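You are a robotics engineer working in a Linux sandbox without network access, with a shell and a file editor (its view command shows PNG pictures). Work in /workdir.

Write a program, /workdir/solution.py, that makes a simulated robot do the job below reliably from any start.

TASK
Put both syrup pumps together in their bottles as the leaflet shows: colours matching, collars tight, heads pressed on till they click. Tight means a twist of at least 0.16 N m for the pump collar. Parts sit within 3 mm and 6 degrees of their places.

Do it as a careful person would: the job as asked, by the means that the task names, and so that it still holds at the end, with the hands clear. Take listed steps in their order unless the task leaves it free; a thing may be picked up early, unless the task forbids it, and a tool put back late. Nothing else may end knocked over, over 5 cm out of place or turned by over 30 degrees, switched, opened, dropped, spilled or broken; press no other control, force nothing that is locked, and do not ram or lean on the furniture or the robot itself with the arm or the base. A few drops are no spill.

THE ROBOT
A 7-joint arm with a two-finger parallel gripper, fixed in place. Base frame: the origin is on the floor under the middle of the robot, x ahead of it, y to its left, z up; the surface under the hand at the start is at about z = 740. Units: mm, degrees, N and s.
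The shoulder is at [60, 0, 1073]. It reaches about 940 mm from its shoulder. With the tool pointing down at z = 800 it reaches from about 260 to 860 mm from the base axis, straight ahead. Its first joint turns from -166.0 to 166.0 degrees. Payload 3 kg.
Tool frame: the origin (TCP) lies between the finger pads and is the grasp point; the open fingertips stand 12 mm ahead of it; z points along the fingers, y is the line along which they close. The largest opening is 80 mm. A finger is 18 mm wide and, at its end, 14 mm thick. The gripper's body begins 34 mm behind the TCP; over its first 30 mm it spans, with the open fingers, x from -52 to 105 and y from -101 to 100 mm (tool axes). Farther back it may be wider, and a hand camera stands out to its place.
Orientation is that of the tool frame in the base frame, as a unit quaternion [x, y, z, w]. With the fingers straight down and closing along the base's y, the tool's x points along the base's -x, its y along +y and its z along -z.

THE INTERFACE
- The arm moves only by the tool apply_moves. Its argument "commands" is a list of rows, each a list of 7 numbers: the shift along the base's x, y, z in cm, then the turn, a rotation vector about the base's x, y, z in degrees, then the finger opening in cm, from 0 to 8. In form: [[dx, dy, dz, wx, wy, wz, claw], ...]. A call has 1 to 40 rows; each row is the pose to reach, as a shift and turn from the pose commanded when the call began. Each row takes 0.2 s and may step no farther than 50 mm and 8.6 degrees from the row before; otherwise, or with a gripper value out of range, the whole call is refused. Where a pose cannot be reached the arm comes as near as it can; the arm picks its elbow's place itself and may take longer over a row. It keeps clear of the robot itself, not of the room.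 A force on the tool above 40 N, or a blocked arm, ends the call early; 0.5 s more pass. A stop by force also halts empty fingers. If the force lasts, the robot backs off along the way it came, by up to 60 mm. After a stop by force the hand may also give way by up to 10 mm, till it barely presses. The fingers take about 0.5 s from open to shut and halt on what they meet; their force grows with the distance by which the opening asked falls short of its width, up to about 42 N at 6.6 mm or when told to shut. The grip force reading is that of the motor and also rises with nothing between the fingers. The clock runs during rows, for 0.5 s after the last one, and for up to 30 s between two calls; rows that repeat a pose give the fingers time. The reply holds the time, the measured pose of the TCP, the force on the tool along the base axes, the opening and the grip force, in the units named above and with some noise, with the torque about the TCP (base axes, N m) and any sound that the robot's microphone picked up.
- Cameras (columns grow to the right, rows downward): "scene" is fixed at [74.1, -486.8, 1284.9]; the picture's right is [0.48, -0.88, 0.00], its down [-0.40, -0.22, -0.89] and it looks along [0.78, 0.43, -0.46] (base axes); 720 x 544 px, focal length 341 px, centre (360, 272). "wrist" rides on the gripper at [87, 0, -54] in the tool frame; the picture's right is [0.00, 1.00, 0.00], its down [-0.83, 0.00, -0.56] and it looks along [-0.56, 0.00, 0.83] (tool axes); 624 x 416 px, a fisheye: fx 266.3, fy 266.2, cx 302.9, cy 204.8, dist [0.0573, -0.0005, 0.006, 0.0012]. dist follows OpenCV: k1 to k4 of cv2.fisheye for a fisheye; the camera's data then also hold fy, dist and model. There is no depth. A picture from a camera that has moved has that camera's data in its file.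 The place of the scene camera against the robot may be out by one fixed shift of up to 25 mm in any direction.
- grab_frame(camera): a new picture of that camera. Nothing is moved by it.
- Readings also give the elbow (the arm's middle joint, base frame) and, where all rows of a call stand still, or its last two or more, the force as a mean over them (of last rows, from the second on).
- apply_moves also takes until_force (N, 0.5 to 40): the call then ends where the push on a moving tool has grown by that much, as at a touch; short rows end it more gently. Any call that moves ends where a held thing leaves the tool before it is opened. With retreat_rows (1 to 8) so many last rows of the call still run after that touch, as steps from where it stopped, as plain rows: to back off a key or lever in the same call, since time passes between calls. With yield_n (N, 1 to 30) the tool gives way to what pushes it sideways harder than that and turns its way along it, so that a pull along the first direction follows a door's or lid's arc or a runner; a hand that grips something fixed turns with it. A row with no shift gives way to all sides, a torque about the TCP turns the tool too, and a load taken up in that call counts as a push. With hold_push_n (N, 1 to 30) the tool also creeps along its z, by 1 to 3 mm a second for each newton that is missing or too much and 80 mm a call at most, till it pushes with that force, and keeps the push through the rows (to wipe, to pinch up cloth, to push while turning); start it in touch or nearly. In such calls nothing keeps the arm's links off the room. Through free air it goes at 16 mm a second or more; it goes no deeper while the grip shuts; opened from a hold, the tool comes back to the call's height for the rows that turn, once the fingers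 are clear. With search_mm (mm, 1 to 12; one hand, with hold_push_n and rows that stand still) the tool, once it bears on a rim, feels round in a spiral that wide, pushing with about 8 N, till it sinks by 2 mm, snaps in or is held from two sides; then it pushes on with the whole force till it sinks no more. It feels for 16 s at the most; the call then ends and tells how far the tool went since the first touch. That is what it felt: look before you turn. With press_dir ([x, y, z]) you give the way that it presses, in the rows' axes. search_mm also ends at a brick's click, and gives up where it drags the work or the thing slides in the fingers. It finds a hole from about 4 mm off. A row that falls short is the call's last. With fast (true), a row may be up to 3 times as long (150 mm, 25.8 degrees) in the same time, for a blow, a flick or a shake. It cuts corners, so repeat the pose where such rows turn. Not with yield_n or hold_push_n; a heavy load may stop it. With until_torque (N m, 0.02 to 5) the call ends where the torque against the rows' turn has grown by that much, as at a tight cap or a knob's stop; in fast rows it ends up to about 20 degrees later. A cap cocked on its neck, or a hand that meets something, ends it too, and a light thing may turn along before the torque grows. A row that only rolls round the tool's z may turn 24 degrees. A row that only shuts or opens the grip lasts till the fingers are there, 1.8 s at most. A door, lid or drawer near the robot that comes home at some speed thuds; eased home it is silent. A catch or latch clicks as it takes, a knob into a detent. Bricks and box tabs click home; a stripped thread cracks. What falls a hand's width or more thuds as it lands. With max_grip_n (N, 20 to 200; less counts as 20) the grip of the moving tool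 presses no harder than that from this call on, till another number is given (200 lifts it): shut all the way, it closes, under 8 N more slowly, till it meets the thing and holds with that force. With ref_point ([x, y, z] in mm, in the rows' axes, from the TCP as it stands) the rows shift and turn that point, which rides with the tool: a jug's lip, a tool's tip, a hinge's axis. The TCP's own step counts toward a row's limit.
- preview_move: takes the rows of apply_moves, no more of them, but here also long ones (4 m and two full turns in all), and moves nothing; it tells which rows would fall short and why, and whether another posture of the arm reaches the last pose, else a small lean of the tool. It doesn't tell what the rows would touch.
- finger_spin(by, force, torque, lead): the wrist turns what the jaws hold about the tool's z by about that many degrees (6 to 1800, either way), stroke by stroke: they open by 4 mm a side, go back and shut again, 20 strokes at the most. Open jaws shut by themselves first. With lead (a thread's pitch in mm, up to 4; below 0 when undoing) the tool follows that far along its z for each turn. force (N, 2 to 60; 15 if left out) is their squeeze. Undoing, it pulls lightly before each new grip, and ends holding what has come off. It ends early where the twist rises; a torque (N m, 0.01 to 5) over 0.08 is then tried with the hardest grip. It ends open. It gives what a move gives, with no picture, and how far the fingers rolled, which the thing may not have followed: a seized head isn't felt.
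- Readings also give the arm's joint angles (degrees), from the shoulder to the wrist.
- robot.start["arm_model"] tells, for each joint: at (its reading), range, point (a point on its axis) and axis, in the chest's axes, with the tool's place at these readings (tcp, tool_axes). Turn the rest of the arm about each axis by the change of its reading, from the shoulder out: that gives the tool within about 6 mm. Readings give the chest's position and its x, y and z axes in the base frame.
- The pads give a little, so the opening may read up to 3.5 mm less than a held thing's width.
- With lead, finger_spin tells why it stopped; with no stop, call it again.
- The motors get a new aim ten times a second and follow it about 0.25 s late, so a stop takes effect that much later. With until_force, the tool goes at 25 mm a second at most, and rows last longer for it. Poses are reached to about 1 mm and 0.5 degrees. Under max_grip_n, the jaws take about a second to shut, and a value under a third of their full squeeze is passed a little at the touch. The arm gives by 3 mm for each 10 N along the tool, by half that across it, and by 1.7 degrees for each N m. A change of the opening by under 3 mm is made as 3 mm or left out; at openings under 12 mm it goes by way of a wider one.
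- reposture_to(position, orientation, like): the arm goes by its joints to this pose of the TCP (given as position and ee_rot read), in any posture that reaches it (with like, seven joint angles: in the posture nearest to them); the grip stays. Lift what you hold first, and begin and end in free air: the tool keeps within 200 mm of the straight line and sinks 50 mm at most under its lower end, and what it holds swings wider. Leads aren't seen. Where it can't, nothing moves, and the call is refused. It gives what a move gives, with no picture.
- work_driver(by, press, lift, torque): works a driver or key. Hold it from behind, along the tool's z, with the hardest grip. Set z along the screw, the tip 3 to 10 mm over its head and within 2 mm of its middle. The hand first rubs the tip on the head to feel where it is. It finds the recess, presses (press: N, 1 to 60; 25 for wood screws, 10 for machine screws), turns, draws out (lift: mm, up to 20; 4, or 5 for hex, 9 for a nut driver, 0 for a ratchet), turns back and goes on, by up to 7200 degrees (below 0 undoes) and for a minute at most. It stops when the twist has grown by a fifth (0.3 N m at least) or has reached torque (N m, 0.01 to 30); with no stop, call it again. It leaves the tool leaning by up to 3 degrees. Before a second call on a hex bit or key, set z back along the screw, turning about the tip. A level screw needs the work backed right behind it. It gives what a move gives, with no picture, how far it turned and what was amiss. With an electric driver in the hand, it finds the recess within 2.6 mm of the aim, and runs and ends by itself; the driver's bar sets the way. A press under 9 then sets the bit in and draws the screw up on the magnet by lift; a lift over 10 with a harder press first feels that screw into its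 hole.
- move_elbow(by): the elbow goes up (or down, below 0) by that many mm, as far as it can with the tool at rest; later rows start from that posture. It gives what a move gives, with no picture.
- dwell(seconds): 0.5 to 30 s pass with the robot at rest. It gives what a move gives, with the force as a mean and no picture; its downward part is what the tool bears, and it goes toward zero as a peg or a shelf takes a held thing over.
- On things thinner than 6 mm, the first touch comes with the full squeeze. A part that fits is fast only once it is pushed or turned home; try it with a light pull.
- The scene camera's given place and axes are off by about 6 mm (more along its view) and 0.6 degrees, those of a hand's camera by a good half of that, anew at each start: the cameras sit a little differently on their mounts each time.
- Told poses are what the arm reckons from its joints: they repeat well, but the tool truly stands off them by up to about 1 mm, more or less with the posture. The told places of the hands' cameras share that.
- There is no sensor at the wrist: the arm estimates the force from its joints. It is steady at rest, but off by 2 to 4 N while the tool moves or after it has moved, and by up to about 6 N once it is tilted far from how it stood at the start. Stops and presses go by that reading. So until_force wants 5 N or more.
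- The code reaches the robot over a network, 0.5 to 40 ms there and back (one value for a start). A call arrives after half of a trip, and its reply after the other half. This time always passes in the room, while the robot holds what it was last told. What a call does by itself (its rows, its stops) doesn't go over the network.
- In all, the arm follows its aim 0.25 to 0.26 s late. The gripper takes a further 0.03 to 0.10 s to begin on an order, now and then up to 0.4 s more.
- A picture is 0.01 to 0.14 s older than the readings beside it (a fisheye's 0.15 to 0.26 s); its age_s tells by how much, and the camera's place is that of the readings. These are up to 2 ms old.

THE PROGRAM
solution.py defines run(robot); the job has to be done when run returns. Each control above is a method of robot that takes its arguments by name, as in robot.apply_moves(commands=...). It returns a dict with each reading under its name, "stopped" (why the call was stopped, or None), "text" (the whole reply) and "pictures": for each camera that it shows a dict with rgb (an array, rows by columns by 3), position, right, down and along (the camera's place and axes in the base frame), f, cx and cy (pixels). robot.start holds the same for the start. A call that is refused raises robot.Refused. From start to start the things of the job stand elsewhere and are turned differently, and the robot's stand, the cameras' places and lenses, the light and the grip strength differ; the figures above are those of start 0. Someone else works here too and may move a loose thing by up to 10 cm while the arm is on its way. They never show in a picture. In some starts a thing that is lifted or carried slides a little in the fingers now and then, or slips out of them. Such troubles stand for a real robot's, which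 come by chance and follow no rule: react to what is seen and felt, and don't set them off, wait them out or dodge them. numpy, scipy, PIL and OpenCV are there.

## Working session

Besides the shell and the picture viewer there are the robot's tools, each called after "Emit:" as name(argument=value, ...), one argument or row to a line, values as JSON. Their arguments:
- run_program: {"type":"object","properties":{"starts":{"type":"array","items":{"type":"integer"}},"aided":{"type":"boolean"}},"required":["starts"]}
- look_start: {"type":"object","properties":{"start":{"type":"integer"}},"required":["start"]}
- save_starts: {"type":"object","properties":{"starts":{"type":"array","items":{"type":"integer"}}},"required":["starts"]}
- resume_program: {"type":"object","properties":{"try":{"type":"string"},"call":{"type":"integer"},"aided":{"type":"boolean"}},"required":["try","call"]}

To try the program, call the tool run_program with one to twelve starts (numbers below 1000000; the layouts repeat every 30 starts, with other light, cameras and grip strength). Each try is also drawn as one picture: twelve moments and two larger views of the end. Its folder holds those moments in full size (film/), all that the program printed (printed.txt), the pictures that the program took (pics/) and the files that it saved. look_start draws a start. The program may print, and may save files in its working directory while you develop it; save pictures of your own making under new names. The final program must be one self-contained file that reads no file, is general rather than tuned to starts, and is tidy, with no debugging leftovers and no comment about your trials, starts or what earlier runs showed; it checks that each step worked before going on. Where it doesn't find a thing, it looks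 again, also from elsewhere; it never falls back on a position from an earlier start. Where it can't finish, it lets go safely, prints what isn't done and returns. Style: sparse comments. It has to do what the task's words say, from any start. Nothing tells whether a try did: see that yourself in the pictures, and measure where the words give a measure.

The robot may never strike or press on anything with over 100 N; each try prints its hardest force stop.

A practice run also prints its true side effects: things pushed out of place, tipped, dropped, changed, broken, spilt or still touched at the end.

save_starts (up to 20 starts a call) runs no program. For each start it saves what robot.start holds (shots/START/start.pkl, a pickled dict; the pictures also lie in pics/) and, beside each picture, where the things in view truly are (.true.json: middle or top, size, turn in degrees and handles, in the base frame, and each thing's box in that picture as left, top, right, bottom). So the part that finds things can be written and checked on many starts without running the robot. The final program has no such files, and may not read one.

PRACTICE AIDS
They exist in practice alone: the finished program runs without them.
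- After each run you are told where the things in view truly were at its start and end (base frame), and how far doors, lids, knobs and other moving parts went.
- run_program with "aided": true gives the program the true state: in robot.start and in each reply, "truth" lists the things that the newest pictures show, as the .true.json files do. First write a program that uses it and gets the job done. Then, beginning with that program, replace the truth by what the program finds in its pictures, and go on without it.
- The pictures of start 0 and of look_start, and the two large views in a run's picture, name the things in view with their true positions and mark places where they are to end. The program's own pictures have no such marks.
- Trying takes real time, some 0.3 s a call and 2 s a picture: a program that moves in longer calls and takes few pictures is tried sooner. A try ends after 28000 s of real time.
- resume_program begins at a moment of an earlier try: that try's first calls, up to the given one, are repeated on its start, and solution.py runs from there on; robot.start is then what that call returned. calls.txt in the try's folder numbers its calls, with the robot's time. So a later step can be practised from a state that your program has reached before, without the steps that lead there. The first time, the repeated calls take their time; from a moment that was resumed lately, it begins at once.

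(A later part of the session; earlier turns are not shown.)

Emit:
run_program(
  starts=[0,7,17],
  aided=true,
)

```text
start 0: the program ran to its end; ended at 69 s after 51 calls; force stops 0; side effects: none; picture: runs/010_start0/film.png
truly, at the start (base frame, mm): syrup stand middle [650.0, 58.0, 803.0], turned -21.0 degrees; pump barrel middle [549.0, -368.0, 761.0], turned 116.0 degrees; pump spring middle [632.0, -247.0, 764.0], turned -24.0 degrees; red plunger middle [687.0, -160.0, 774.0], turned 178.0 degrees; pump barrel middle [581.0, -288.0, 761.0], turned -145.0 degrees; pump spring middle [522.0, -228.0, 764.0], turned 158.0 degrees; green plunger middle [766.0, -262.0, 774.0], turned -46.0 degrees; pump collar middle [670.0, 280.0, 760.0], turned 90.0 degrees; red pump head middle [555.0, 380.0, 756.0], turned 90.0 degrees; pump collar middle [670.0, 380.0, 760.0], turned 90.0 degrees; green pump head middle [555.0, 280.0, 756.0], turned 90.0 degrees; syrup pump leaflet middle [342.0, 27.0, 873.0], turned 89.0 degrees; pump tray middle [610.0, 330.0, 746.0], turned 90.0 degrees
truly, at the end (base frame, mm): syrup stand middle [650.0, 58.0, 803.0], turned -21.0 degrees; pump barrel middle [549.0, -368.0, 761.0], turned 116.0 degrees; pump spring middle [632.0, -247.0, 764.0], turned -24.0 degrees; red plunger middle [687.0, -160.0, 774.0], turned 178.0 degrees; pump barrel middle [581.0, -288.0, 761.0], turned -145.0 degrees; pump spring middle [522.0, -228.0, 764.0], turned 158.0 degrees; green plunger middle [766.0, -262.0, 774.0], turned -46.0 degrees; pump collar middle [670.0, 280.0, 760.0], turned 90.0 degrees; red pump head middle [555.0, 380.0, 756.0], turned 90.0 degrees; pump collar middle [670.0, 380.0, 760.0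], turned 90.0 degrees; green pump head middle [555.0, 280.0, 756.0], turned 90.0 degrees; pump tray middle [610.0, 330.0, 746.0], turned 90.0 degrees; syrup pump leaflet middle [342.0, 27.0, 873.0], turned 89.0 degrees
.3 934.6] off [ 0.1  0.3 -0.4] F [-0.8 -0.2  0.5] w 80.1 t 31.5  
  travel planned [   6.   17.    0.  117.    0.   46. -120.] got [  -8.   18.   14.  117.   -6.   46. -116.]
  rows 18  [ 574.  -124.5  921.5] off [0.5 0.1 0. ] F [0.8 1.3 1.6] w 80.1 t 35.8  
  travel planned [-12.  15.  -0. 120.  -5.  58. -14.] got [ -5.  15.  -7. 120.  -3.  58. -16.]
  rows 10  [ 761.  -195.9  921.7] off [ 0.1 -0.   0.2] F [-0.7  1.2  0.9] w 80.1 t 38.5  
  travel planned [-18.  50.   0.  63.   9.  79.  35.] got [-10.  51. -13.  62.  19.  80.  30.]
  rows 7  [ 668.5 -395.7  920.9] off [ 0.1 -0.2 -0.6] F [ 1.1  1.5 -0.5] w 80.1 t 40.6  
  travel planned [-34.  52.   0.  60.   5.  82.  19.] got [-25.  53. -16.  59.  17.  83.  14.]
  rows 7  [ 482.3 -316.8  921.7] off [0.  0.2 0.2] F [ 1.4 -0.1 -1.2] w 80.1 t 42.7  
  travel planned [-36.  15.  -0. 120.  -3.  59.  -9.] got [-19.  16. -18. 120.   2.  58. -13.]
  rows 6  [ 633.9 -246.9  834.7] off [0.  0.1 0.3] F [-0.6 -1.4 -0.3] w 80.1 t 44.8  
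  travel planned [-23.  32.   0. 111.   1.  36. -24.] got [-17.  32.  -7. 111.   7.  36. -28.]
  rows 12  [ 632.5 -245.   834.1] off [ 0.2  0.1 -0.3] F [-1.5 -0.7 -0.1] w 80.1 t 48.1  
  travel planned [ -23.   32.    0.  111.    2.   38. -105.] got [-32.  32.   9. 111.  -7.  38. -99.]
  rows 6  [ 522.4 -226.2  835.2] off [-0.5  0.2  0.8] F [-0.1 -0.5 -0.4] w 80.1 t 50.4  
  travel planned [-26.  19.   0. 134.   2.  27. -88.] got [-33.  19.   6. 134.  -2.  27. -85.]
  rows 13  [ 532.1 -231.6  853.7] off [-0.1  0.1 -0.1] F [ 0.1 -1.   1. ] w 80.1 t 54.0  
  travel planned [-26.  16.   0. 141.   6.  11. -12.] got [-22.  16.  -2. 141.  11.  11. -15.]
  rows 9  [ 554.8 -379.5  847.3] off [-0.8 -0.1 -0. ] F [ 0.6 -0.1  0.2] w 80.1 t 56.6  
  travel planned [-39.  36.   0.  98.   6.  59.  18.] got [-28.  37. -12.  98.  15.  60.  12.]
  rows 13  [ 539.  -376.5  847.4] off [ 0.1 -0.   0.1] F [ 1.7 -0.3 -1.4] w 80.1 t 60.0  
  travel planned [-40.  28.   0. 115.  24.  36.  81.] got [-21.  30. -20. 114.  38.  41.  72.]
  elbow [-34.  29.  -6. 115.  28.  37.  78.] [ 0.2  0.1 -0. ] 61.2
  rows 2  [ 539.  -376.4  847.4] off [0.1 0.1 0.1] F [ 0.6  0.3 -0.5] w 80.1 t 62.1  
  rows 20  [581.4 330.6 905.3] off [-0.4 -0.2 -0.3] F [ 0.5  0.4 -0.1] w 80.1 t 67.0  
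  travel planned [ 31.  27.   0. 105.   6.  56.  29.] got [  7.  30.  27. 105. -10.  56.  39.]
  elbow [ 19.  28.  14. 105.  -2.  56.  34.] [-0.3 -0.2 -0.3] 68.1
  rows 2  [581.5 330.6 905.3] off [-0.3 -0.2 -0.3] F [0.9 0.5 0.3] w 80.1 t 69.1

start 7: the program ran to its end; ended at 63 s after 49 calls; force stops 0; side effects: none; picture: runs/010_start7/film.png
truly, at the start (base frame, mm): syrup stand middle [562.0, 42.0, 803.0], turned -72.0 degrees; pump barrel middle [662.0, -245.0, 760.0], turned -63.0 degrees; pump spring middle [463.0, -239.0, 764.0], turned -31.0 degrees; red plunger middle [769.0, -171.0, 765.0], turned 38.0 degrees; pump barrel middle [536.0, -388.0, 761.0], turned -38.0 degrees; pump spring middle [620.0, -348.0, 764.0], turned 79.0 degrees; green plunger middle [763.0, -101.0, 765.0], turned -168.0 degrees; pump collar middle [670.0, 280.0, 760.0], turned 90.0 degrees; red pump head middle [555.0, 380.0, 756.0], turned 90.0 degrees; pump collar middle [670.0, 380.0, 760.0], turned 90.0 degrees; green pump head middle [555.0, 280.0, 756.0], turned 90.0 degrees; drying board middle [610.0, -250.0, 782.0], turned 90.0 degrees; syrup pump leaflet middle [334.0, 71.0, 873.0], turned 90.0 degrees
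truly, at the end (base frame, mm): syrup stand middle [562.0, 42.0, 803.0], turned -72.0 degrees; pump barrel middle [662.0, -245.0, 760.0], turned -63.0 degrees; red plunger middle [769.0, -171.0, 765.0], turned 38.0 degrees; pump spring middle [620.0, -348.0, 764.0], turned 79.0 degrees; green plunger middle [763.0, -101.0, 765.0], turned -168.0 degrees; pump collar middle [670.0, 280.0, 760.0], turned 90.0 degrees; red pump head middle [555.0, 380.0, 756.0], turned 90.0 degrees; pump collar middle [670.0, 380.0, 760.0], turned 90.0 degrees; green pump head middle [555.0, 280.0, 756.0], turned 90.0 degrees; pump tray middle [610.0, 330.0, 746.0], turned 90.0 degrees; syrup pump leaflet middle [334.0, 71.0, 873.0], turned 90.0 degrees
  4.  -0. 136.  -0.  40.  30.] got [  3.   4.   2. 136.   0.  40.  30.]
  rows 11  [562.   42.1 935.5] off [0.  0.1 0.5] F [-0.1  0.4 -0.3] w 79.9 t 28.4  
  travel planned [  5.   4.  -0. 136.  -0.  40. -45.] got [  0.   4.   5. 136.  -1.  40. -44.]
  rows 11  [562.1  41.9 935.4] off [ 0.1 -0.1  0.4] F [-0.2  1.3 -0.6] w 79.9 t 31.2  
  travel planned [   5.    4.   -0.  136.   -0.   40. -120.] got [  -3.    4.    8.  136.   -1.   40. -119.]
  rows 19  [ 559.3 -114.2  921.2] off [-0.2 -0.2 -0.3] F [0.4 0.9 0.3] w 79.9 t 35.6  
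  travel planned [-12.  13.  -0. 124.  -5.  57. -14.] got [ -4.  13.  -8. 124.  -3.  57. -15.]
  rows 9  [ 747.4 -183.8  921.3] off [-0.   0.1 -0.2] F [ 0.2  0.8 -0.1] w 79.9 t 38.1  
  travel planned [-17.  46.   0.  70.   9.  75.  34.] got [-10.  46. -12.  70.  17.  76.  30.]
  rows 7  [ 657.  -384.3  921.8] off [ 0.6 -0.2  0.3] F [-0.4  0.   1.3] w 79.9 t 40.2  
  travel planned [-34.  47.   0.  68.   5.  78.  19.] got [-24.  48. -15.  68.  16.  80.  14.]
  rows 6  [ 469.7 -306.6  921.9] off [0.  0.5 0.4] F [ 1.7 -0.3  0.8] w 79.9 t 42.1  
  travel planned [-36.  13.  -0. 123.  -3.  58.  -9.] got [-20.  13. -16. 123.   1.  58. -13.]
  rows 5  [ 464.5 -239.3  834.6] off [-0.4 -0.3  0.2] F [ 0.  -0.3  0.2] w 79.9 t 44.0  
  travel planned [-31.  13.   0. 144.   1.  22. -32.] got [-20.  14.  -9. 144.   6.  22. -35.]
  rows 13  [ 463.2 -237.   834.3] off [-0.1  0.1 -0.1] F [0.7 1.8 0.5] w 79.9 t 47.5  
  travel planned [ -30.   13.    0.  143.    2.   24. -113.] got [ -30.   13.   -1.  143.    3.   24. -113.]
  rows 9  [ 621.8 -346.6  834.4] off [0.4 0.2 0. ] F [0.6 0.  0.3] w 79.9 t 50.1  
  travel planned [-32.  37.   0. 102.   1.  41. -73.] got [-27.  37.  -5. 102.   6.  41. -76.]
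  rows 12  [ 619.5 -346.6  834.2] off [ 0.4 -0.2 -0.2] F [-0.6  1.   1.5] w 79.9 t 53.4  
  travel planned [ -32.   37.    0.  101.    1.   42. -152.] got [ -41.   38.   10.  101.   -8.   43. -146.]
  rows 5  [ 651.9 -236.2  846.3] off [ 0.   0.3 -0. ] F [-0.5 -0.4 -0.2] w 79.9 t 55.1  
  travel planned [ -22.   30.   -0.  117.  -12.   20. -151.] got [ -31.   30.    8.  117.  -23.   21. -144.]
  rows 12  [ 668.3 -233.8  845.5] off [-0.3 -0.2 -0.8] F [-1.1  0.1  0.7] w 79.9 t 58.2  
  travel planned [-18.  36.  -0. 101. -19.  48. -65.] got [ -9.  36. -10. 101. -10.  46. -70.]
  rows 16  [595.2 306.1 906. ] off [-0.   0.1  0.4] F [-0.1 -0.1  0.2] w 79.9 t 62.8  
  travel planned [ 31.  27.  -0. 105.  -5.  56. -25.] got [ 27.  27.   4. 105.  -7.  56. -23.]

start 17: the program ran to its end; ended at 64 s after 45 calls; force stops 0; side effects: none; picture: runs/010_start17/film.png
truly, at the start (base frame, mm): syrup stand middle [613.0, -355.0, 803.0], turned 114.0 degrees; pump barrel middle [301.0, -589.0, 761.0], turned 62.0 degrees; pump spring middle [228.0, -520.0, 764.0], turned -163.0 degrees; red plunger middle [438.0, -595.0, 774.0], turned -129.0 degrees; pump barrel middle [257.0, -394.0, 754.0], turned -152.0 degrees; pump spring middle [375.0, -432.0, 764.0], turned 30.0 degrees; green plunger middle [557.0, -497.0, 774.0], turned 135.0 degrees; pump collar middle [778.0, -169.0, 760.0], turned 45.0 degrees; red pump head middle [767.0, -17.0, 756.0], turned 45.0 degrees; pump collar middle [849.0, -99.0, 760.0], turned 45.0 degrees; green pump head middle [696.0, -88.0, 756.0], turned 45.0 degrees; syrup pump leaflet middle [370.0, -115.0, 873.0], turned 46.0 degrees; drying board middle [365.0, -506.0, 782.0], turned 46.0 degrees
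truly, at the end (base frame, mm): syrup stand middle [613.0, -355.0, 803.0], turned 114.0 degrees; pump barrel middle [301.0, -589.0, 761.0], turned 62.0 degrees; pump spring middle [228.0, -520.0, 764.0], turned -163.0 degrees; red plunger middle [438.0, -595.0, 774.0], turned -129.0 degrees; pump barrel middle [257.0, -394.0, 754.0], turned -152.0 degrees; pump spring middle [375.0, -432.0, 764.0], turned 30.0 degrees; green plunger middle [557.0, -497.0, 774.0], turned 135.0 degrees; pump collar middle [778.0, -169.0, 760.0], turned 45.0 degrees; red pump head middle [767.0, -17.0, 756.0], turned 45.0 degrees; pump collar middle [849.0, -99.0, 760.0], turned 45.0 degrees; green pump head middle [696.0, -88.0, 756.0], turned 45.0 degrees; pump tray middle [771.0, -92.0, 746.0], turned 45.0 degrees; syrup pump leaflet middle [370.0, -115.0, 873.0], turned 46.0 degrees
80.0 t 24.9  
  travel planned [-33.  27.  -0. 101.   0.  51. -45.] got [-46.  28.  15. 101.  -9.  52. -40.]
  rows 12  [ 612.8 -355.   935.4] off [-0.2  0.   0.4] F [-0.5 -0.2  0. ] w 80.0 t 27.9  
  travel planned [ -33.   27.   -0.  101.    0.   51. -120.] got [ -58.   30.   28.  101.  -17.   53. -110.]
  elbow [ -47.   28.   16.  101.   -9.   52. -115.] [-0.3 -0.5  0.4] 29.0
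  rows 2  [ 613.5 -354.4  934.5] off [ 0.5  0.6 -0.5] F [ 0.8  0.7 -0.3] w 80.0 t 29.9  
  rows 18  [ 399.9 -365.   921.4] off [-0.4  0.3 -0.1] F [-0.3  0.6 -1.3] w 80.0 t 34.2  
  travel planned [-46.  11.  -0. 126.  -5.  56. -14.] got [-40.  11.  -6. 126.  -3.  56. -15.]
  rows 10  [ 515.7 -529.   921.3] off [-0.   0.3 -0.2] F [-0.8  0.7  0.6] w 80.0 t 36.9  
  travel planned [-51.  43.   0.  76.   9.  73.  34.] got [-44.  43. -11.  76.  16.  74.  30.]
  rows 7  [ 328.5 -641.9  921.1] off [ 1.2  0.9 -0.4] F [1.4 1.  0.7] w 80.0 t 39.7  
  travel planned [-69.  44.   0.  73.   5.  76.  18.] got [-58.  45. -15.  73.  16.  77.  13.]
  rows 6  [ 218.2 -473.4  921.3] off [ 1.2  0.2 -0.2] F [ 0.3  1.  -0.1] w 80.0 t 41.5  
  travel planned [-71.  11.  -0. 126.  -3.  57. -10.] got [-54.  11. -18. 126.   0.  57. -12.]
  rows 8  [ 227.9 -521.6  834.4] off [0.2 0.3 0. ] F [ 0.8 -0.1  0. ] w 80.0 t 44.0  
  travel planned [-72.  22.  -0. 128.  -1.  29.  29.] got [-55.  23. -16. 128.  12.  29.  20.]
  rows 17  [ 230.1 -520.3  834.8] off [ 0.2 -0.3  0.4] F [ 0.5  0.1 -0.7] w 80.0 t 48.3  
  travel planned [-72.  22.   0. 128.   2.  29. -74.] got [-67.  22.  -5. 128.   6.  30. -77.]
  rows 8  [ 377.1 -431.5  834.3] off [ 0.2  0.5 -0.1] F [ 0.7 -0.1  0.9] w 80.0 t 51.0  
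  travel planned [-54.  21.   0. 131.   2.  28. -55.] got [-55.  21.   1. 130.   1.  28. -55.]
  rows 10  [ 376.4 -433.4  834.3] off [ 0.5  0.2 -0.1] F [0.4 1.2 0.1] w 80.0 t 53.9  
  travel planned [-54.  21.  -0. 131.  -0.  27.   6.] got [-42.  21. -11. 130.   9.  28.   0.]
  rows 7  [ 313.5 -593.5  847.4] off [0.1 0.  0.1] F [-0.2  2.1  0.4] w 80.0 t 56.0  
  travel planned [-65.  38.  -0.  96. -12.  57. -37.] got [-55.  39. -11.  96.  -4.  56. -42.]
  rows 12  [ 306.9 -578.   847.3] off [-0.7 -0.4 -0. ] F [0.6 0.3 1.1] w 80.0 t 59.9  
  travel planned [ -66.   29.   -0.  115.  -23.   29. -106.] got [ -65.   30.   -1.  115.  -23.   29. -106.]
  rows 19  [ 744.6 -103.1  905. ] off [-0.5 -0.  -0.6] F [-0.5  1.3  0.4] w 80.0 t 64.4  
  travel planned [ -7.  40.  -0.  83.  -5.  65. -28.] got [-16.  40.  11.  83. -13.  65. -24.]
```

```bash
cd /workdir; ls runs; grep -hE "travel|elbow|no view|TROUBLE" runs/*_start7/printed.txt | head -40
```

```text
003_start8
004_start8
005_start16
006_start8
007_start8
008_start8
009_start8
010_start0
010_start17
010_start7
  travel planned [-30. -33.  -0. 140.  -0.  88.  -0.] got [  3. -38. -27. 140. -13.  90.  15.]
  elbow [-25. -33.  -5. 140.  -2.  88.   2.] [-0.1  0.2 -0. ] 4.3
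  travel planned [  5. -33.  -0. 140.  -0.  88.  -0.] got [ -6. -34.   9. 140.   4.  88.  -5.]
  travel planned [ 40. -33.  -0. 140.  -0.  88.  -0.] got [ 11. -36.  24. 140.  11.  89. -13.]
  elbow [ 17. -35.  19. 140.   8.  89. -10.] [ 0.4 -0.3 -0. ] 9.8
  travel planned [35. 20. -0. 85. -0. 90. -0.] got [18. 21. 21. 85. -7. 90.  5.]
  elbow [17. 21. 21. 85. -7. 90.  5.] [ 0.   0.2 -0.2] 13.9
  travel planned [ 5. 20. -0. 85. -0. 90. -0.] got [-2. 20.  7. 85. -2. 90.  1.]
  travel planned [-25.  20.  -0.  85.  -0.  90.  -0.] got [-20.  20.  -7.  86.   2.  90.  -2.]
  travel planned [  5.   4.  -0. 136.  -0.  40. 105.] got [  6.   4.  -1. 136.   0.  40. 105.]
  travel planned [  5.   4.  -0. 136.  -0.  40.  30.] got [  3.   4.   2. 136.   0.  40.  30.]
  travel planned [  5.   4.  -0. 136.  -0.  40. -45.] got [  0.   4.   5. 136.  -1.  40. -44.]
  travel planned [   5.    4.   -0.  136.   -0.   40. -120.] got [  -3.    4.    8.  136.   -1.   40. -119.]
  travel planned [-12.  13.  -0. 124.  -5.  57. -14.] got [ -4.  13.  -8. 124.  -3.  57. -15.]
  travel planned [-17.  46.   0.  70.   9.  75.  34.] got [-10.  46. -12.  70.  17.  76.  30.]
  travel planned [-34.  47.   0.  68.   5.  78.  19.] got [-24.  48. -15.  68.  16.  80.  14.]
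  travel planned [-36.  13.  -0. 123.  -3.  58.  -9.] got [-20.  13. -16. 123.   1.  58. -13.]
  travel planned [-31.  13.   0. 144.   1.  22. -32.] got [-20.  14.  -9. 144.   6.  22. -35.]
  travel planned [ -30.   13.    0.  143.    2.   24. -113.] got [ -30.   13.   -1.  143.    3.   24. -113.]
  travel planned [-32.  37.   0. 102.   1.  41. -73.] got [-27.  37.  -5. 102.   6.  41. -76.]
  travel planned [ -32.   37.    0.  101.    1.   42. -152.] got [ -41.   38.   10.  101.   -8.   43. -146.]
  travel planned [ -22.   30.   -0.  117.  -12.   20. -151.] got [ -31.   30.    8.  117.  -23.   21. -144.]
  travel planned [-18.  36.  -0. 101. -19.  48. -65.] got [ -9.  36. -10. 101. -10.  46. -70.]
  travel planned [ 31.  27.  -0. 105.  -5.  56. -25.] got [ 27.  27.   4. 105.  -7.  56. -23.]
```

```bash
cd /workdir && ls -la dev runs && cat dev/a_base.py dev/b_things.py
```

```text
dev:
total 120
drwxr-xr-x 2 agent agent  4096 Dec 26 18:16 .
drwxr-xr-x 7 agent agent  4096 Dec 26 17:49 ..
-rw-r--r-- 1 agent agent  1274 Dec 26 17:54 a_base.py
-rw-r--r-- 1 agent agent  4538 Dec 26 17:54 b_things.py
-rw-r--r-- 1 agent agent 11991 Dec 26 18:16 c_arm.py
-rw-r--r-- 1 agent agent  3016 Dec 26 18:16 col1.py
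-rw-r--r-- 1 agent agent   348 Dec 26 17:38 e1.py
-rw-r--r-- 1 agent agent  1291 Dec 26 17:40 e2.py
-rw-r--r-- 1 agent agent   472 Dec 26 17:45 e3.py
-rw-r--r-- 1 agent agent  4559 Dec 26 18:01 e_plan.py
-rw-r--r-- 1 agent agent  1176 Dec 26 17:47 hand.py
-rw-r--r-- 1 agent agent  1966 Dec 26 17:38 lib0.py
-rw-r--r-- 1 agent agent  2615 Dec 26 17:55 m1.py
-rw-r--r-- 1 agent agent  3060 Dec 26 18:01 m2.py
-rw-r--r-- 1 agent agent  3127 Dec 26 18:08 m3.py
-rw-r--r-- 1 agent agent  4833 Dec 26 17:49 meas.py
-rw-r--r-- 1 agent agent  1307 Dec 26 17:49 meas1.py
-rw-r--r-- 1 agent agent  1594 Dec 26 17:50 meas2.py
-rw-r--r-- 1 agent agent  1958 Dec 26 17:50 meas3.py
-rw-r--r-- 1 agent agent  1278 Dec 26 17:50 par.pkl
-rw-r--r-- 1 agent agent  1813 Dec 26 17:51 par3.pkl
-rw-r--r-- 1 agent agent   703 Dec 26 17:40 show.py
-rw-r--r-- 1 agent agent   739 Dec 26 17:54 t_kin.py
-rw-r--r-- 1 agent agent   445 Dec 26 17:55 t_plan.py
-rw-r--r-- 1 agent agent   232 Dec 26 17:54 z_log.py

runs:
total 48
drwxr-xr-x 12 agent agent 4096 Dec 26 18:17 .
drwxr-xr-x  7 agent agent 4096 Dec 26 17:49 ..
drwxr-xr-x  4 agent agent 4096 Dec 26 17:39 003_start8
drwxr-xr-x  4 agent agent 4096 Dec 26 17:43 004_start8
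drwxr-xr-x  4 agent agent 4096 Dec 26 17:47 005_start16
drwxr-xr-x  4 agent agent 4096 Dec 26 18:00 006_start8
drwxr-xr-x  4 agent agent 4096 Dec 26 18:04 007_start8
drwxr-xr-x  4 agent agent 4096 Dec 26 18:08 008_start8
drwxr-xr-x  4 agent agent 4096 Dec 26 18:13 009_start8
drwxr-xr-x  4 agent agent 4096 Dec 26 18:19 010_start0
drwxr-xr-x  4 agent agent 4096 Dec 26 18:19 010_start17
drwxr-xr-x  4 agent agent 4096 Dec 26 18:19 010_start7
"""Assembles two syrup pumps: barrels, springs, plungers, collars, heads."""
import itertools

import cv2
import numpy as np
from scipy import ndimage
from scipy.spatial.transform import Rotation

TABLE, BOARD, TRAY, NECK = 740.0, 749.0, 744.0, 866.0
UP = np.array([0.0, 0.0, 1.0])
DOWN = np.diag([-1.0, 1.0, -1.0])
CAMERA = np.array([87.0, 0.0, -54.0])


class Trouble(Exception):
    """A step did not work out."""


def norm(v):
    return np.linalg.norm(v, axis=-1)


def unit(v):
    return v / (norm(v)[..., None] + 1e-12)


def turn(vector):
    return Rotation.from_rotvec(vector, degrees=True).as_matrix()


def turn_of(matrix):
    return Rotation.from_matrix(matrix).as_rotvec(degrees=True)


def about_y(angle):
    return turn(np.multiply.outer(angle, [0.0, 1.0, 0.0]))


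def about_z(angle):
    return turn(np.multiply.outer(angle, UP))


def heading(v):
    return np.degrees(np.arctan2(v[..., 1], v[..., 0]))


def level(angle):
    a = np.radians(angle)
    return np.stack([np.cos(a), np.sin(a), 0 * a], -1)


def angle_between(a, b):
    return np.degrees(np.arccos(np.clip((unit(a) * unit(b)).sum(-1), -1, 1)))


def wrap(angle):
    return (angle + 180) % 360 - 180


def grid(*axes):
    return [a.ravel() for a in np.meshgrid(*axes, indexing="ij")]


# ---------------------------------------------------------------- things

class Shape:
    """A solid of revolution, given by its section as (radius, height) corners."""

    def __init__(self, section, rims, sides):
        self.section = np.array(section, float)
        self.rims, self.sides = rims, sides
        self.low, self.high = self.section[:, 1].min(), self.section[:, 1].max()
        self.radius = self.section[:, 0].max()
        solid = np.zeros((int((self.high - self.low) * 5) + 20, int(self.radius * 5) + 10), np.uint8)
        cv2.fillPoly(solid, [np.round((self.section - [0, self.low - 2]) * 5).astype(np.int32)], 1)
        self.solid = cv2.erode(solid, np.ones((3, 3), np.uint8))
        step = 4 if self.radius < 25 else 9
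        rings = []
        for a, b in zip(self.section, self.section[1:]):
            for r, h in np.linspace(a, b, int(norm(b - a) / step) + 2)[1:]:
                rings.append(r * level(np.linspace(0, 360, int(6.3 * r / step) + 2)[1:]) + h * UP)
            if b[1] == self.high and b[0] < a[0]:
                break
        self.skin = np.concatenate(rings)


SHAPES = {
    "barrel": Shape([(0, -108), (3.5, -108), (3.5, -54), (11.8, -45), (11.8, 0), (16, 0), (16, 3), (11.8, 3),
                     (11.8, 14), (9.3, 14), (9.3, -40), (0, -40)], [1, 5, 6, 8, 9], [1, 2, 3, 7]),
    "spring": Shape([(0, 0), (7.7, 0), (7.7, 30), (0, 30)], [1, 2], [1]),
    "plunger": Shape([(0, 0), (8.2, 0), (8.2, 14), (5.5, 14), (5.5, 48.5), (4.3, 50), (0, 50)], [1, 2, 5], [1, 3]),
    "collar": Shape([(19, 0), (21.5, 0), (21.5, 33), (6.2, 33), (6.2, 31), (19, 31)], [1, 2, 3], [1]),
    "head": Shape([(0, 0), (13, 0), (13, 13), (17, 13), (17, 23), (16, 24), (0, 24)], [1, 3, 5], [1, 3]),
    "bottle": Shape([(0, -122), (44.3, -122), (44.3, -48), (40, -36), (17, -21), (17, 0), (13, 0), (13, -110),
                     (0, -110)], [5, 6], [1, 4]),
    "tube": Shape([(0, 0), (15.5, 0), (15.5, 75), (12, 75), (12, 1), (0, 1)], [1, 2, 3], [1]),
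    "cup": Shape([(0, 0), (11.5, 0), (11.5, 12), (8.3, 12), (8.3, 1), (0, 1)], [1, 2, 3], [1]),
    "socket": Shape([(0, 0), (11.8, 0), (11.8, 17), (8.7, 17), (8.7, 1), (0, 1)], [1, 2, 3], [1]),
}
SPOUT = np.array([(15, 0, 18), (22, 0, 18), (29, 0, 17.5), (36, 0, 16), (41, 0, 12), (44, 0, 8)], float)


class Thing:
    """A part with its pose; its z is its axis, and a head's spout points along its x."""

    def __init__(self, kind, pos, rot=None, colour=None):
        self.kind, self.colour, self.shape = kind, colour, SHAPES[kind]
        self.pos = np.array(pos, float)
        self.rot = np.eye(3) if rot is None else np.array(rot, float)

    def __str__(self):
        return f"{self.colour} {self.kind}" if self.colour else self.kind

    @property
    def axis(self):
        return self.rot[:, 2]

    @property
    def middle(self):
        return self.pos + self.axis * (self.shape.low + self.shape.high) / 2

    def moved(self, pos=None, rot=None):
        return Thing(self.kind, self.pos if pos is None else pos, self.rot if rot is None else rot, self.colour)

    def skin(self):
        points = self.shape.skin
        if self.kind == "head":
            points = np.concatenate([points] + [SPOUT + d for d in 4 * np.vstack([np.eye(3), -np.eye(3)])])
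        return points @ self.rot.T + self.pos


class Slab:
    """A flat rectangle on the table."""

    def __init__(self, centre, yaw, size, top):
        self.centre, self.yaw, self.top = np.array([centre[0], centre[1], 0.0]), yaw, top
        self.half = np.array(size) / 2

    def outside(self, points):
        return (np.abs(((points - self.centre) @ about_z(self.yaw))[..., :2]) - self.half).max(-1)

    def at(self, x, y, z):
        return np.stack(np.broadcast_arrays(x, y, z), -1) @ about_z(self.yaw).T + self.centre

    def rim(self, step):
        corners = self.half * [(1, 1), (-1, 1), (-1, -1), (1, -1), (1, 1)]
        x, y = np.concatenate([np.linspace(a, b, int(norm(b - a) / step) + 1)
                               for a, b in zip(corners, corners[1:])]).T
        return self.at(x, y, self.top)


def leaflet_skin(slab):
    """Points on the easel; the slab's x points the way that the leaflet faces."""
    t, y = grid(np.linspace(0, 1, 28), np.linspace(-214, 214, 36))
    face = slab.at(100 - 196 * t, y, TABLE + 270 * t)
    x, y, z = grid(np.linspace(-100, 100, 12), [-214, -110, 0, 110, 214], np.linspace(0, 270, 16))
    under = z < (100 - x) * 270 / 196
    return np.concatenate([face, slab.at(x[under], y[under], TABLE + z[under])])
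```

```bash
cd /workdir && cat dev/c_arm.py dev/e_plan.py dev/z_log.py
```

```text
# ---------------------------------------------------------------- arm

class Kinematics:
    def __init__(self, start):
        model, axes = start["arm_model"], np.array(start["chest axes"])
        self.at, self.limits = np.array(model["at"]), np.array(model["range"])
        self.points = start["chest position"] + np.array(model["point"]) @ axes
        self.axes = unit(np.array(model["axis"]) @ axes)
        self.tcp = start["chest position"] + np.array(model["tcp"]) @ axes
        self.rot = Rotation.from_matrix((np.array(model["tool_axes"]) @ axes).T).as_matrix()
        self.shoulder = self.points[0]

    def forward(self, q):
        """Tool positions and rotations, joint points and joint axes for rows of joint angles."""
        rot, shift = np.tile(np.eye(3), (len(q), 1, 1)), np.zeros((len(q), 3))
        points, axes = [], []
        for point, axis, angle in zip(self.points, self.axes, (q - self.at).T):
            points.append(rot @ point + shift)
            axes.append(rot @ axis)
            rot = rot @ turn(angle[:, None] * axis)
            shift = points[-1] - rot @ point
        return rot @ self.tcp + shift, rot @ self.rot, np.stack(points, 1), np.stack(axes, 1)

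    def solve(self, pos, rot):
        """Elbow-up joint angles, and the degrees that they have to spare (below 0: out of reach)."""
        q = np.tile([0.0, 20, 0, 100, 0, 60, 0], (len(pos), 1))
        q[:, 0] = heading(pos - 150 * rot[:, :, 2] - self.shoulder)
        low, high = self.limits.T.copy()
        low[3], low[6], high[6] = 30, -1e3, 1e3
        q[:, 6] = turn_of(self.forward(q)[1].transpose(0, 2, 1) @ rot)[:, 2]
        for step in range(36):
            p, r, points, axes = self.forward(q)
            miss = np.hstack([(pos - p) / 300, np.radians(turn_of(rot @ r.transpose(0, 2, 1)))])
            jac = np.concatenate([np.cross(axes, p[:, None] - points) / 300, axes], 2)
            inverse = jac @ np.linalg.inv(jac.transpose(0, 2, 1) @ jac + 2e-4 * np.eye(6))
            wish = np.zeros_like(q)
            if step < 26:
                wish[:, 2] = -0.4 * q[:, 2]
                wish = np.radians(wish + np.maximum(low + 15 - q, 0) - np.maximum(q - high + 15, 0))
            miss_left = miss - (wish[:, None] @ jac)[:, 0]
            change = np.degrees((inverse @ miss_left[..., None])[..., 0] + wish)
            q = np.clip(q + change / np.maximum(1, np.abs(change).max(1, keepdims=True) / 20), low, high)
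        middle = self.limits[6].mean()
        q[:, 6] = middle + wrap(q[:, 6] - middle)
        low[6], high[6] = self.limits[6]
        spare = np.minimum(q - low, high - q).min(1)
        return q, np.where(norm(miss) < 0.002, spare, -1.0)


def hand_boxes(opening):
    """Centres and half sizes of boxes round the hand in the tool frame, with room to spare."""
    w = opening / 2
    boxes = [(-25, 25, -105, 105, -60, -31), (-35, 35, -108, 108, -130, -52), (-56, -20, -22, 22, -95, -42),
             (72, 116, -19, 19, -90, -43), (25, 90, -12, 12, -104, -62)]
    for a, b, z0, z1, x in ((w, w + 15, -9, 12.5, 10), (w + 8, w + 22, -17, -7, 11), (w + 3, w + 29, -34, -16, 12)):
        boxes += [(-x, x, a, b, z0, z1), (-x, x, -b, -a, z0, z1)]
    boxes = np.array(boxes, float).reshape(-1, 3, 2)
    return boxes.mean(2), (boxes[..., 1] - boxes[..., 0]) / 2


class Room:
    """What stands on the table, for keeping clear of it."""

    def __init__(self, kin):
        self.kin, self.things = kin, []
        self.board = self.tray = self.leaflet = None

    def floor(self, points, margin=0.0):
        z = np.full(points.shape[:-1], TABLE)
        for slab, top in ((self.tray, TRAY), (self.board, BOARD)):
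            if slab is not None:
                z = np.where(slab.outside(points) < margin, top, z)
        return z

    def points(self, skip=()):
        parts = [t.skin() for t in self.things if t not in skip] + [np.zeros((1, 3))]
        parts += [slab.rim(5) for slab in (self.tray, self.board) if slab is not None]
        if self.leaflet is not None:
            parts.append(leaflet_skin(self.leaflet))
        return np.concatenate(parts)

    def hand_gap(self, pos, rot, opening, skip=(), held=None, far=30.0):
        """Per pose, the distance of the hand and its load from all things, and from the table."""
        centres, halves = hand_boxes(opening)
        corners = (centres[:, None] + halves[:, None] * list(itertools.product((-1, 1), repeat=3))).reshape(-1, 3)
        if held is not None:
            beads = np.linspace(held.pos + held.axis * held.shape.low, held.pos + held.axis * held.shape.high, 7)
            size = 45 if held.kind == "head" else held.shape.radius
            centres, halves = np.vstack([centres, beads]), np.vstack([halves, np.full((7, 3), size)])
            corners = np.vstack([corners, held.skin()[::7]])
        corners = corners @ rot.transpose(0, 2, 1) + pos[:, None]
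        height = (corners[..., 2] - self.floor(corners, 1.0)).min(1)
        cloud, gap = self.points(skip), np.full(len(pos), far)
        low, high = (centres - halves).min(0) - far, (centres + halves).max(0) + far
        cloud = cloud[((cloud > pos.min(0) - 260) & (cloud < pos.max(0) + 260)).all(1)]
        for i, (p, r) in enumerate(zip(pos, rot)):
            near = (cloud - p) @ r
            near = near[((near > low) & (near < high)).all(1)]
            if len(near):
                d = np.abs(near[:, None] - centres) - halves
                gap[i] = min(far, (norm(np.maximum(d, 0)) + np.minimum(d.max(2), 0)).min())
        return gap, height

    def arm_gap(self, q):
        """Per posture, the distance of wrist and forearm from all things and the table."""
        pos, rot, joints, axes = self.kin.forward(q)
        wrist, elbow, z = joints[:, 5], joints[:, 3], rot[:, :, 2]
        balls = [(pos - 140 * z, 58), (pos - 200 * z, 58), (pos - 245 * z, 52), (wrist, 68),
                 (pos + rot @ [-45, -45, -140], 40)]
        balls += [(wrist + side * axes[:, 5] + (elbow - wrist) * t, 62) for side in (-50, 50) for t in (0, 0.2)]
        balls += [(wrist + (elbow - wrist) * t, 85) for t in (0.35, 0.5, 0.65, 0.8, 1)]
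        cloud = self.points()
        cloud = np.vstack([cloud[cloud[:, 2] > 790][::2], np.zeros(3)])
        gaps = []
        for centre, radius in balls:
            squares = (centre ** 2).sum(1)[:, None] + (cloud ** 2).sum(1) - 2 * centre @ cloud.T
            gaps.append(np.minimum(np.sqrt(np.abs(squares.min(1))), centre[:, 2] - 780) - radius)
        return np.min(gaps, 0)

    def gap(self, q, opening, held=None):
        pos, rot = self.kin.forward(q)[:2]
        return np.min([*self.hand_gap(pos, rot, opening, held=held), self.arm_gap(q)], 0)

    def route(self, start, goal, opening, held=None):
        """Joint angles along a free way between two postures."""
        ends = np.array([start, goal])
        pos, rot = self.kin.forward(ends)[:2]
        end_gap = self.gap(ends, opening, held)
        stops = [[start], [goal]]
        for side in (0, 1):
            inward = unit((self.kin.shoulder - pos[side]) * [1, 1, 0])
            rise, pull = grid([60, 130, 220, 320], [0, 40, 100])
            q, spare = self.kin.solve(pos[side] + rise[:, None] * UP + pull[:, None] * inward,
                                      np.tile(rot[side], (len(rise), 1, 1)))
            q[:, 6] = ends[side, 6] + wrap(q[:, 6] - ends[side, 6])
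            for h in np.unique(rise):
                stops[side] += list(q[(rise == h) & (spare > 2)][:1])
        for i, j in sorted(itertools.product(range(len(stops[0])), range(len(stops[1]))), key=sum):
            knots = stops[0][:i + 1] + stops[1][j::-1]
            path = np.vstack([np.linspace(a, b, int((np.abs(b - a) / [2, 2, 3, 2, 5, 4, 6]).max()) + 2)[1:]
                              for a, b in zip(knots, knots[1:])])
            away = norm(self.kin.forward(path)[0][:, None] - pos)
            need = np.minimum(24, (end_gap + 0.15 * away).min(1)) - 3
            if (self.gap(path, opening, held) >= need).all():
                return path
        raise Trouble("no free way for the arm")


class Arm:
    def __init__(self, robot, room):
        self.robot, self.room, self.kin = robot, room, room.kin
        self.held = None
        self.read(robot.start)
        self.opening = min(80.0, self.width)

    def read(self, reply):
        self.reply = reply
        self.pos = np.array(reply["position"], float)
        self.rot = Rotation.from_quat(reply["ee_rot"]).as_matrix()
        self.aim = self.pos, self.rot
        self.q = np.array(reply["joint angles"], float)
        self.force = np.array(reply.get("mean force", reply["contact_force"]), float)
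        self.width = reply["width"]
        return reply["stopped"]

    def rows(self, poses, pressing=False, **options):
        """Runs one row for each pose; tells why they were stopped, if they were."""
        p0, r0 = self.aim
        commands = [[*map(float, (p - p0) / 10), *map(float, turn_of(r @ r0.T)), self.opening / 10] for p, r in poses]
        stopped = self.read(self.robot.apply_moves(commands=commands, **options))
        p, r = poses[-1]
        if not stopped and (pressing or norm(self.pos - p) < 2):
            # the commanded pose is not told, so its estimate is drawn toward the measured one
            trust = 0 if pressing else 0.25
            self.aim = p + trust * (self.pos - p), turn(trust * turn_of(self.rot @ r.T)) @ r
        log("  rows", len(poses), options or "", self.pos, "off", self.pos - p, "F", self.force, "w", self.width, "t", self.reply["clock"], (stopped or "")[:60], self.reply.get("heard", ""))
        return stopped

    def follow(self, poses, step=45.0, **options):
        """Moves through the poses and rests at the last."""
        fine, (p0, r0) = [], self.aim
        for p1, r1 in poses:
            swing = turn_of(r1 @ r0.T)
            n = int(max(norm(p1 - p0) / step, norm(swing) / 8) * 4) + 1
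            fine += [(p0 + (p1 - p0) * k / n, turn(swing * k / n) @ r0) for k in range(1, n + 1)]
            p0, r0 = p1, r1
        batch = []
        for pose, after in zip(fine, fine[1:] + [None]):
            p0, r0 = batch[-1] if batch else self.aim
            if after and norm(after[0] - p0) < step and norm(turn_of(after[1] @ r0.T)) < 8:
                continue
            batch.append(pose)
            if after is None or len(batch) >= 38 or norm(turn_of(pose[1] @ self.aim[1].T)) > 165:
                stopped = self.rows(batch if after else batch + [pose], **options)
                if stopped or norm(self.pos - pose[0]) > 12:
                    return stopped or "fell short"
                batch = []
        return None

    def line(self, pos, rot=None, **options):
        return self.follow([(np.array(pos, float), self.aim[1] if rot is None else rot)], **options)

    def shift(self, by, **options):
        return self.line(self.aim[0] + by, **options)

    def travel(self, pos, rot):
        """Goes to a pose by a free way."""
        q, spare = self.kin.solve(pos[None], rot[None])
        if spare[0] < 0:
            raise Trouble("out of reach")
        width = self.opening if self.held is None else self.width
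        ps, rs = self.kin.forward(self.room.route(self.q, q[0], width, self.held))[:2]
        stopped = self.follow(list(zip(ps[:-1], rs[:-1])) + [(pos, rot)])
        if stopped:
            raise Trouble(f"the arm was held up ({stopped})")
        log("  travel planned", q[0].round(), "got", self.q.round())
        if abs(self.q[2] - q[0, 2]) > 20 and abs(self.q[2]) > abs(q[0, 2]):
            self.read(self.robot.move_elbow(by=150))
            log("  elbow", self.q.round(), self.pos - pos, self.reply["clock"])
            self.line(pos, rot)
        if norm(self.pos - pos) > 5 or norm(turn_of(rot @ self.rot.T)) > 3:
            raise Trouble("the arm fell short")

    def fingers(self, opening, **options):
        self.opening = float(opening)
        return self.rows([self.aim] * 2, **options)


# ---------------------------------------------------------------- grasps

# width in the fingers, heights along the axis at which to hold, leans of the tool against the axis
GRIPS = {
    "barrel": (23.6, (-15, -22, -29), range(45, 101, 5)),
    "spring": (15.4, (27,), range(-45, 101, 5)),
    "plunger": (11.0, (42,), range(-45, 101, 5)),
    "collar": (43.0, (35,), range(-35, 36, 5)),
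    "head": (34.0, (18,), range(-35, 36, 5)),
}
RUN_IN = 40.0


class Grasp:
    def __init__(self, pos, rot, opening, cost):
        self.pos, self.rot, self.opening, self.cost = pos, rot, opening, cost

    def holds(self, part):
        """The part's pose in the tool frame."""
        return part.moved((part.pos - self.pos) @ self.rot, self.rot.T @ part.rot)


def posture_cost(room, pos, rot):
    q, spare = room.kin.solve(pos, rot)
    gap = room.arm_gap(q)
    cost = np.maximum(0, 20 - spare) / 4 + np.maximum(0, 45 - gap) / 10
    return np.where((spare > 3) & (gap > 8), cost, np.inf), q


def placings(room, held, spot, yaws, rise):
    """Tool poses that set the held part upright on a spot, with their costs."""
    rot = about_z(yaws) @ held.rot.T
    pos = spot - rot @ held.pos
    cost = posture_cost(room, pos, rot)[0] + posture_cost(room, pos + rise * UP, rot)[0] / 2
    ok = np.isfinite(cost)
    if ok.any():
        stack = [t for t in room.things if norm((t.middle - spot)[:2]) < 8 and t.kind != "bottle"]
        gap = room.hand_gap(pos[ok], rot[ok], GRIPS[held.kind][0] + 14, skip=stack)[0]
        cost[ok] += np.where(gap < 0, np.inf, (30 - gap) / 10)
    return pos, rot, cost


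def grasps(room, part):
    """Ways to take the part, the best first."""
    width, heights, leans = GRIPS[part.kind]
    if part.kind == "head":
        spins = np.array([0.0, 180.0])
    elif abs(part.axis[2]) < 0.7:
        spins = heading(UP @ part.rot) + np.add.outer([0, 180], np.arange(-24.0, 25, 8)).ravel()
    else:
        spins = np.arange(0.0, 360, 10)
    spin, lean, height = grid(spins, np.array(leans, float), heights)
    rot = part.rot @ about_z(spin) @ about_y(-lean) @ DOWN
    tilt = angle_between(rot[:, :, 2], -UP)
    keep = (tilt < 51) & (np.abs(rot[:, 2, 1]) < 0.45)
    rot, lean, height, tilt = rot[keep], lean[keep], height[keep], tilt[keep]
    pos = part.pos + height[:, None] * part.axis
    if not len(pos):
        return []
    cost = posture_cost(room, pos, rot)[0] + tilt / 25 + 12 * np.abs(rot[:, 2, 1]) + (heights[0] - height) / 7
    keep = np.isfinite(cost)
    found = []
    for room_each_side in (9, 6, 3.5):
        if not keep.any():
            break
        opening = width + 2 * room_each_side
        p, r = pos[keep], rot[keep]
        rise = np.maximum(0, 1.2 - room.hand_gap(p, r, opening, skip=[part], far=0)[1])
        p = p + rise[:, None] * unit(UP - r[:, 2, 1:2] * r[:, :, 1])
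        gap = np.minimum(room.hand_gap(p, r, opening, skip=[part], far=10)[0],
                         room.hand_gap(p - 15 * r[:, :, 2], r, opening, skip=[part], far=10)[0])
        total = cost[keep] + (10 - gap) / 2 + (9 - room_each_side) / 2 + rise / 4
        for i in np.flatnonzero((gap > 1) & (rise < 10.5)):
            found.append(Grasp(p[i], r[i], opening, total[i]))
            found[-1].lean = lean[keep][i]
        keep[np.flatnonzero(keep)[gap > 6]] = False
    return sorted(found, key=lambda g: g.cost)


def best_grasp(room, part, spot, yaws, rise):
    """The grasp that suits both the taking and the placing; without a spot, the taking alone."""
    place_cost, ranked = {}, []
    for grasp in grasps(room, part):
        key = (grasp.lean, len(yaws) == 1 and grasp.rot[:, 0] @ part.rot[:, 0] > 0)
        if key not in place_cost:
            place_cost[key] = 0 if spot is None else \
                placings(room, grasp.holds(part), spot, yaws, rise)[2].min() + abs(grasp.lean) / 12
        ranked.append((grasp.cost + place_cost[key], len(ranked), grasp))
    for cost, _, grasp in sorted(ranked)[:150]:
        steps = np.array([1, 2, 3, 4.0])[:, None] / 4
        way = np.vstack([grasp.pos - RUN_IN * steps * grasp.rot[:, 2], grasp.pos + 70 * steps * UP])
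        rot = np.tile(grasp.rot, (len(way), 1, 1))
        if np.isfinite(cost) and room.hand_gap(way, rot, grasp.opening, skip=[part])[0].min() > 1 \
                and np.isfinite(posture_cost(room, way, rot)[0]).all():
            log("grasp", part, "cost %.1f/%.1f" % (cost, grasp.cost), "lean", grasp.lean, "open", grasp.opening, grasp.pos, grasp.rot[:, 2] * 10, grasp.rot[:, 0] * 10)
            return grasp
    return None


import pickle, time
np.set_printoptions(precision=1, suppress=True, linewidth=200)
def log(*a): print(*a)
def snap(robot, name, cam='wrist'):
    rep=robot.grab_frame(camera=cam); pickle.dump(rep,open(name+'.pkl','wb')); return rep
```

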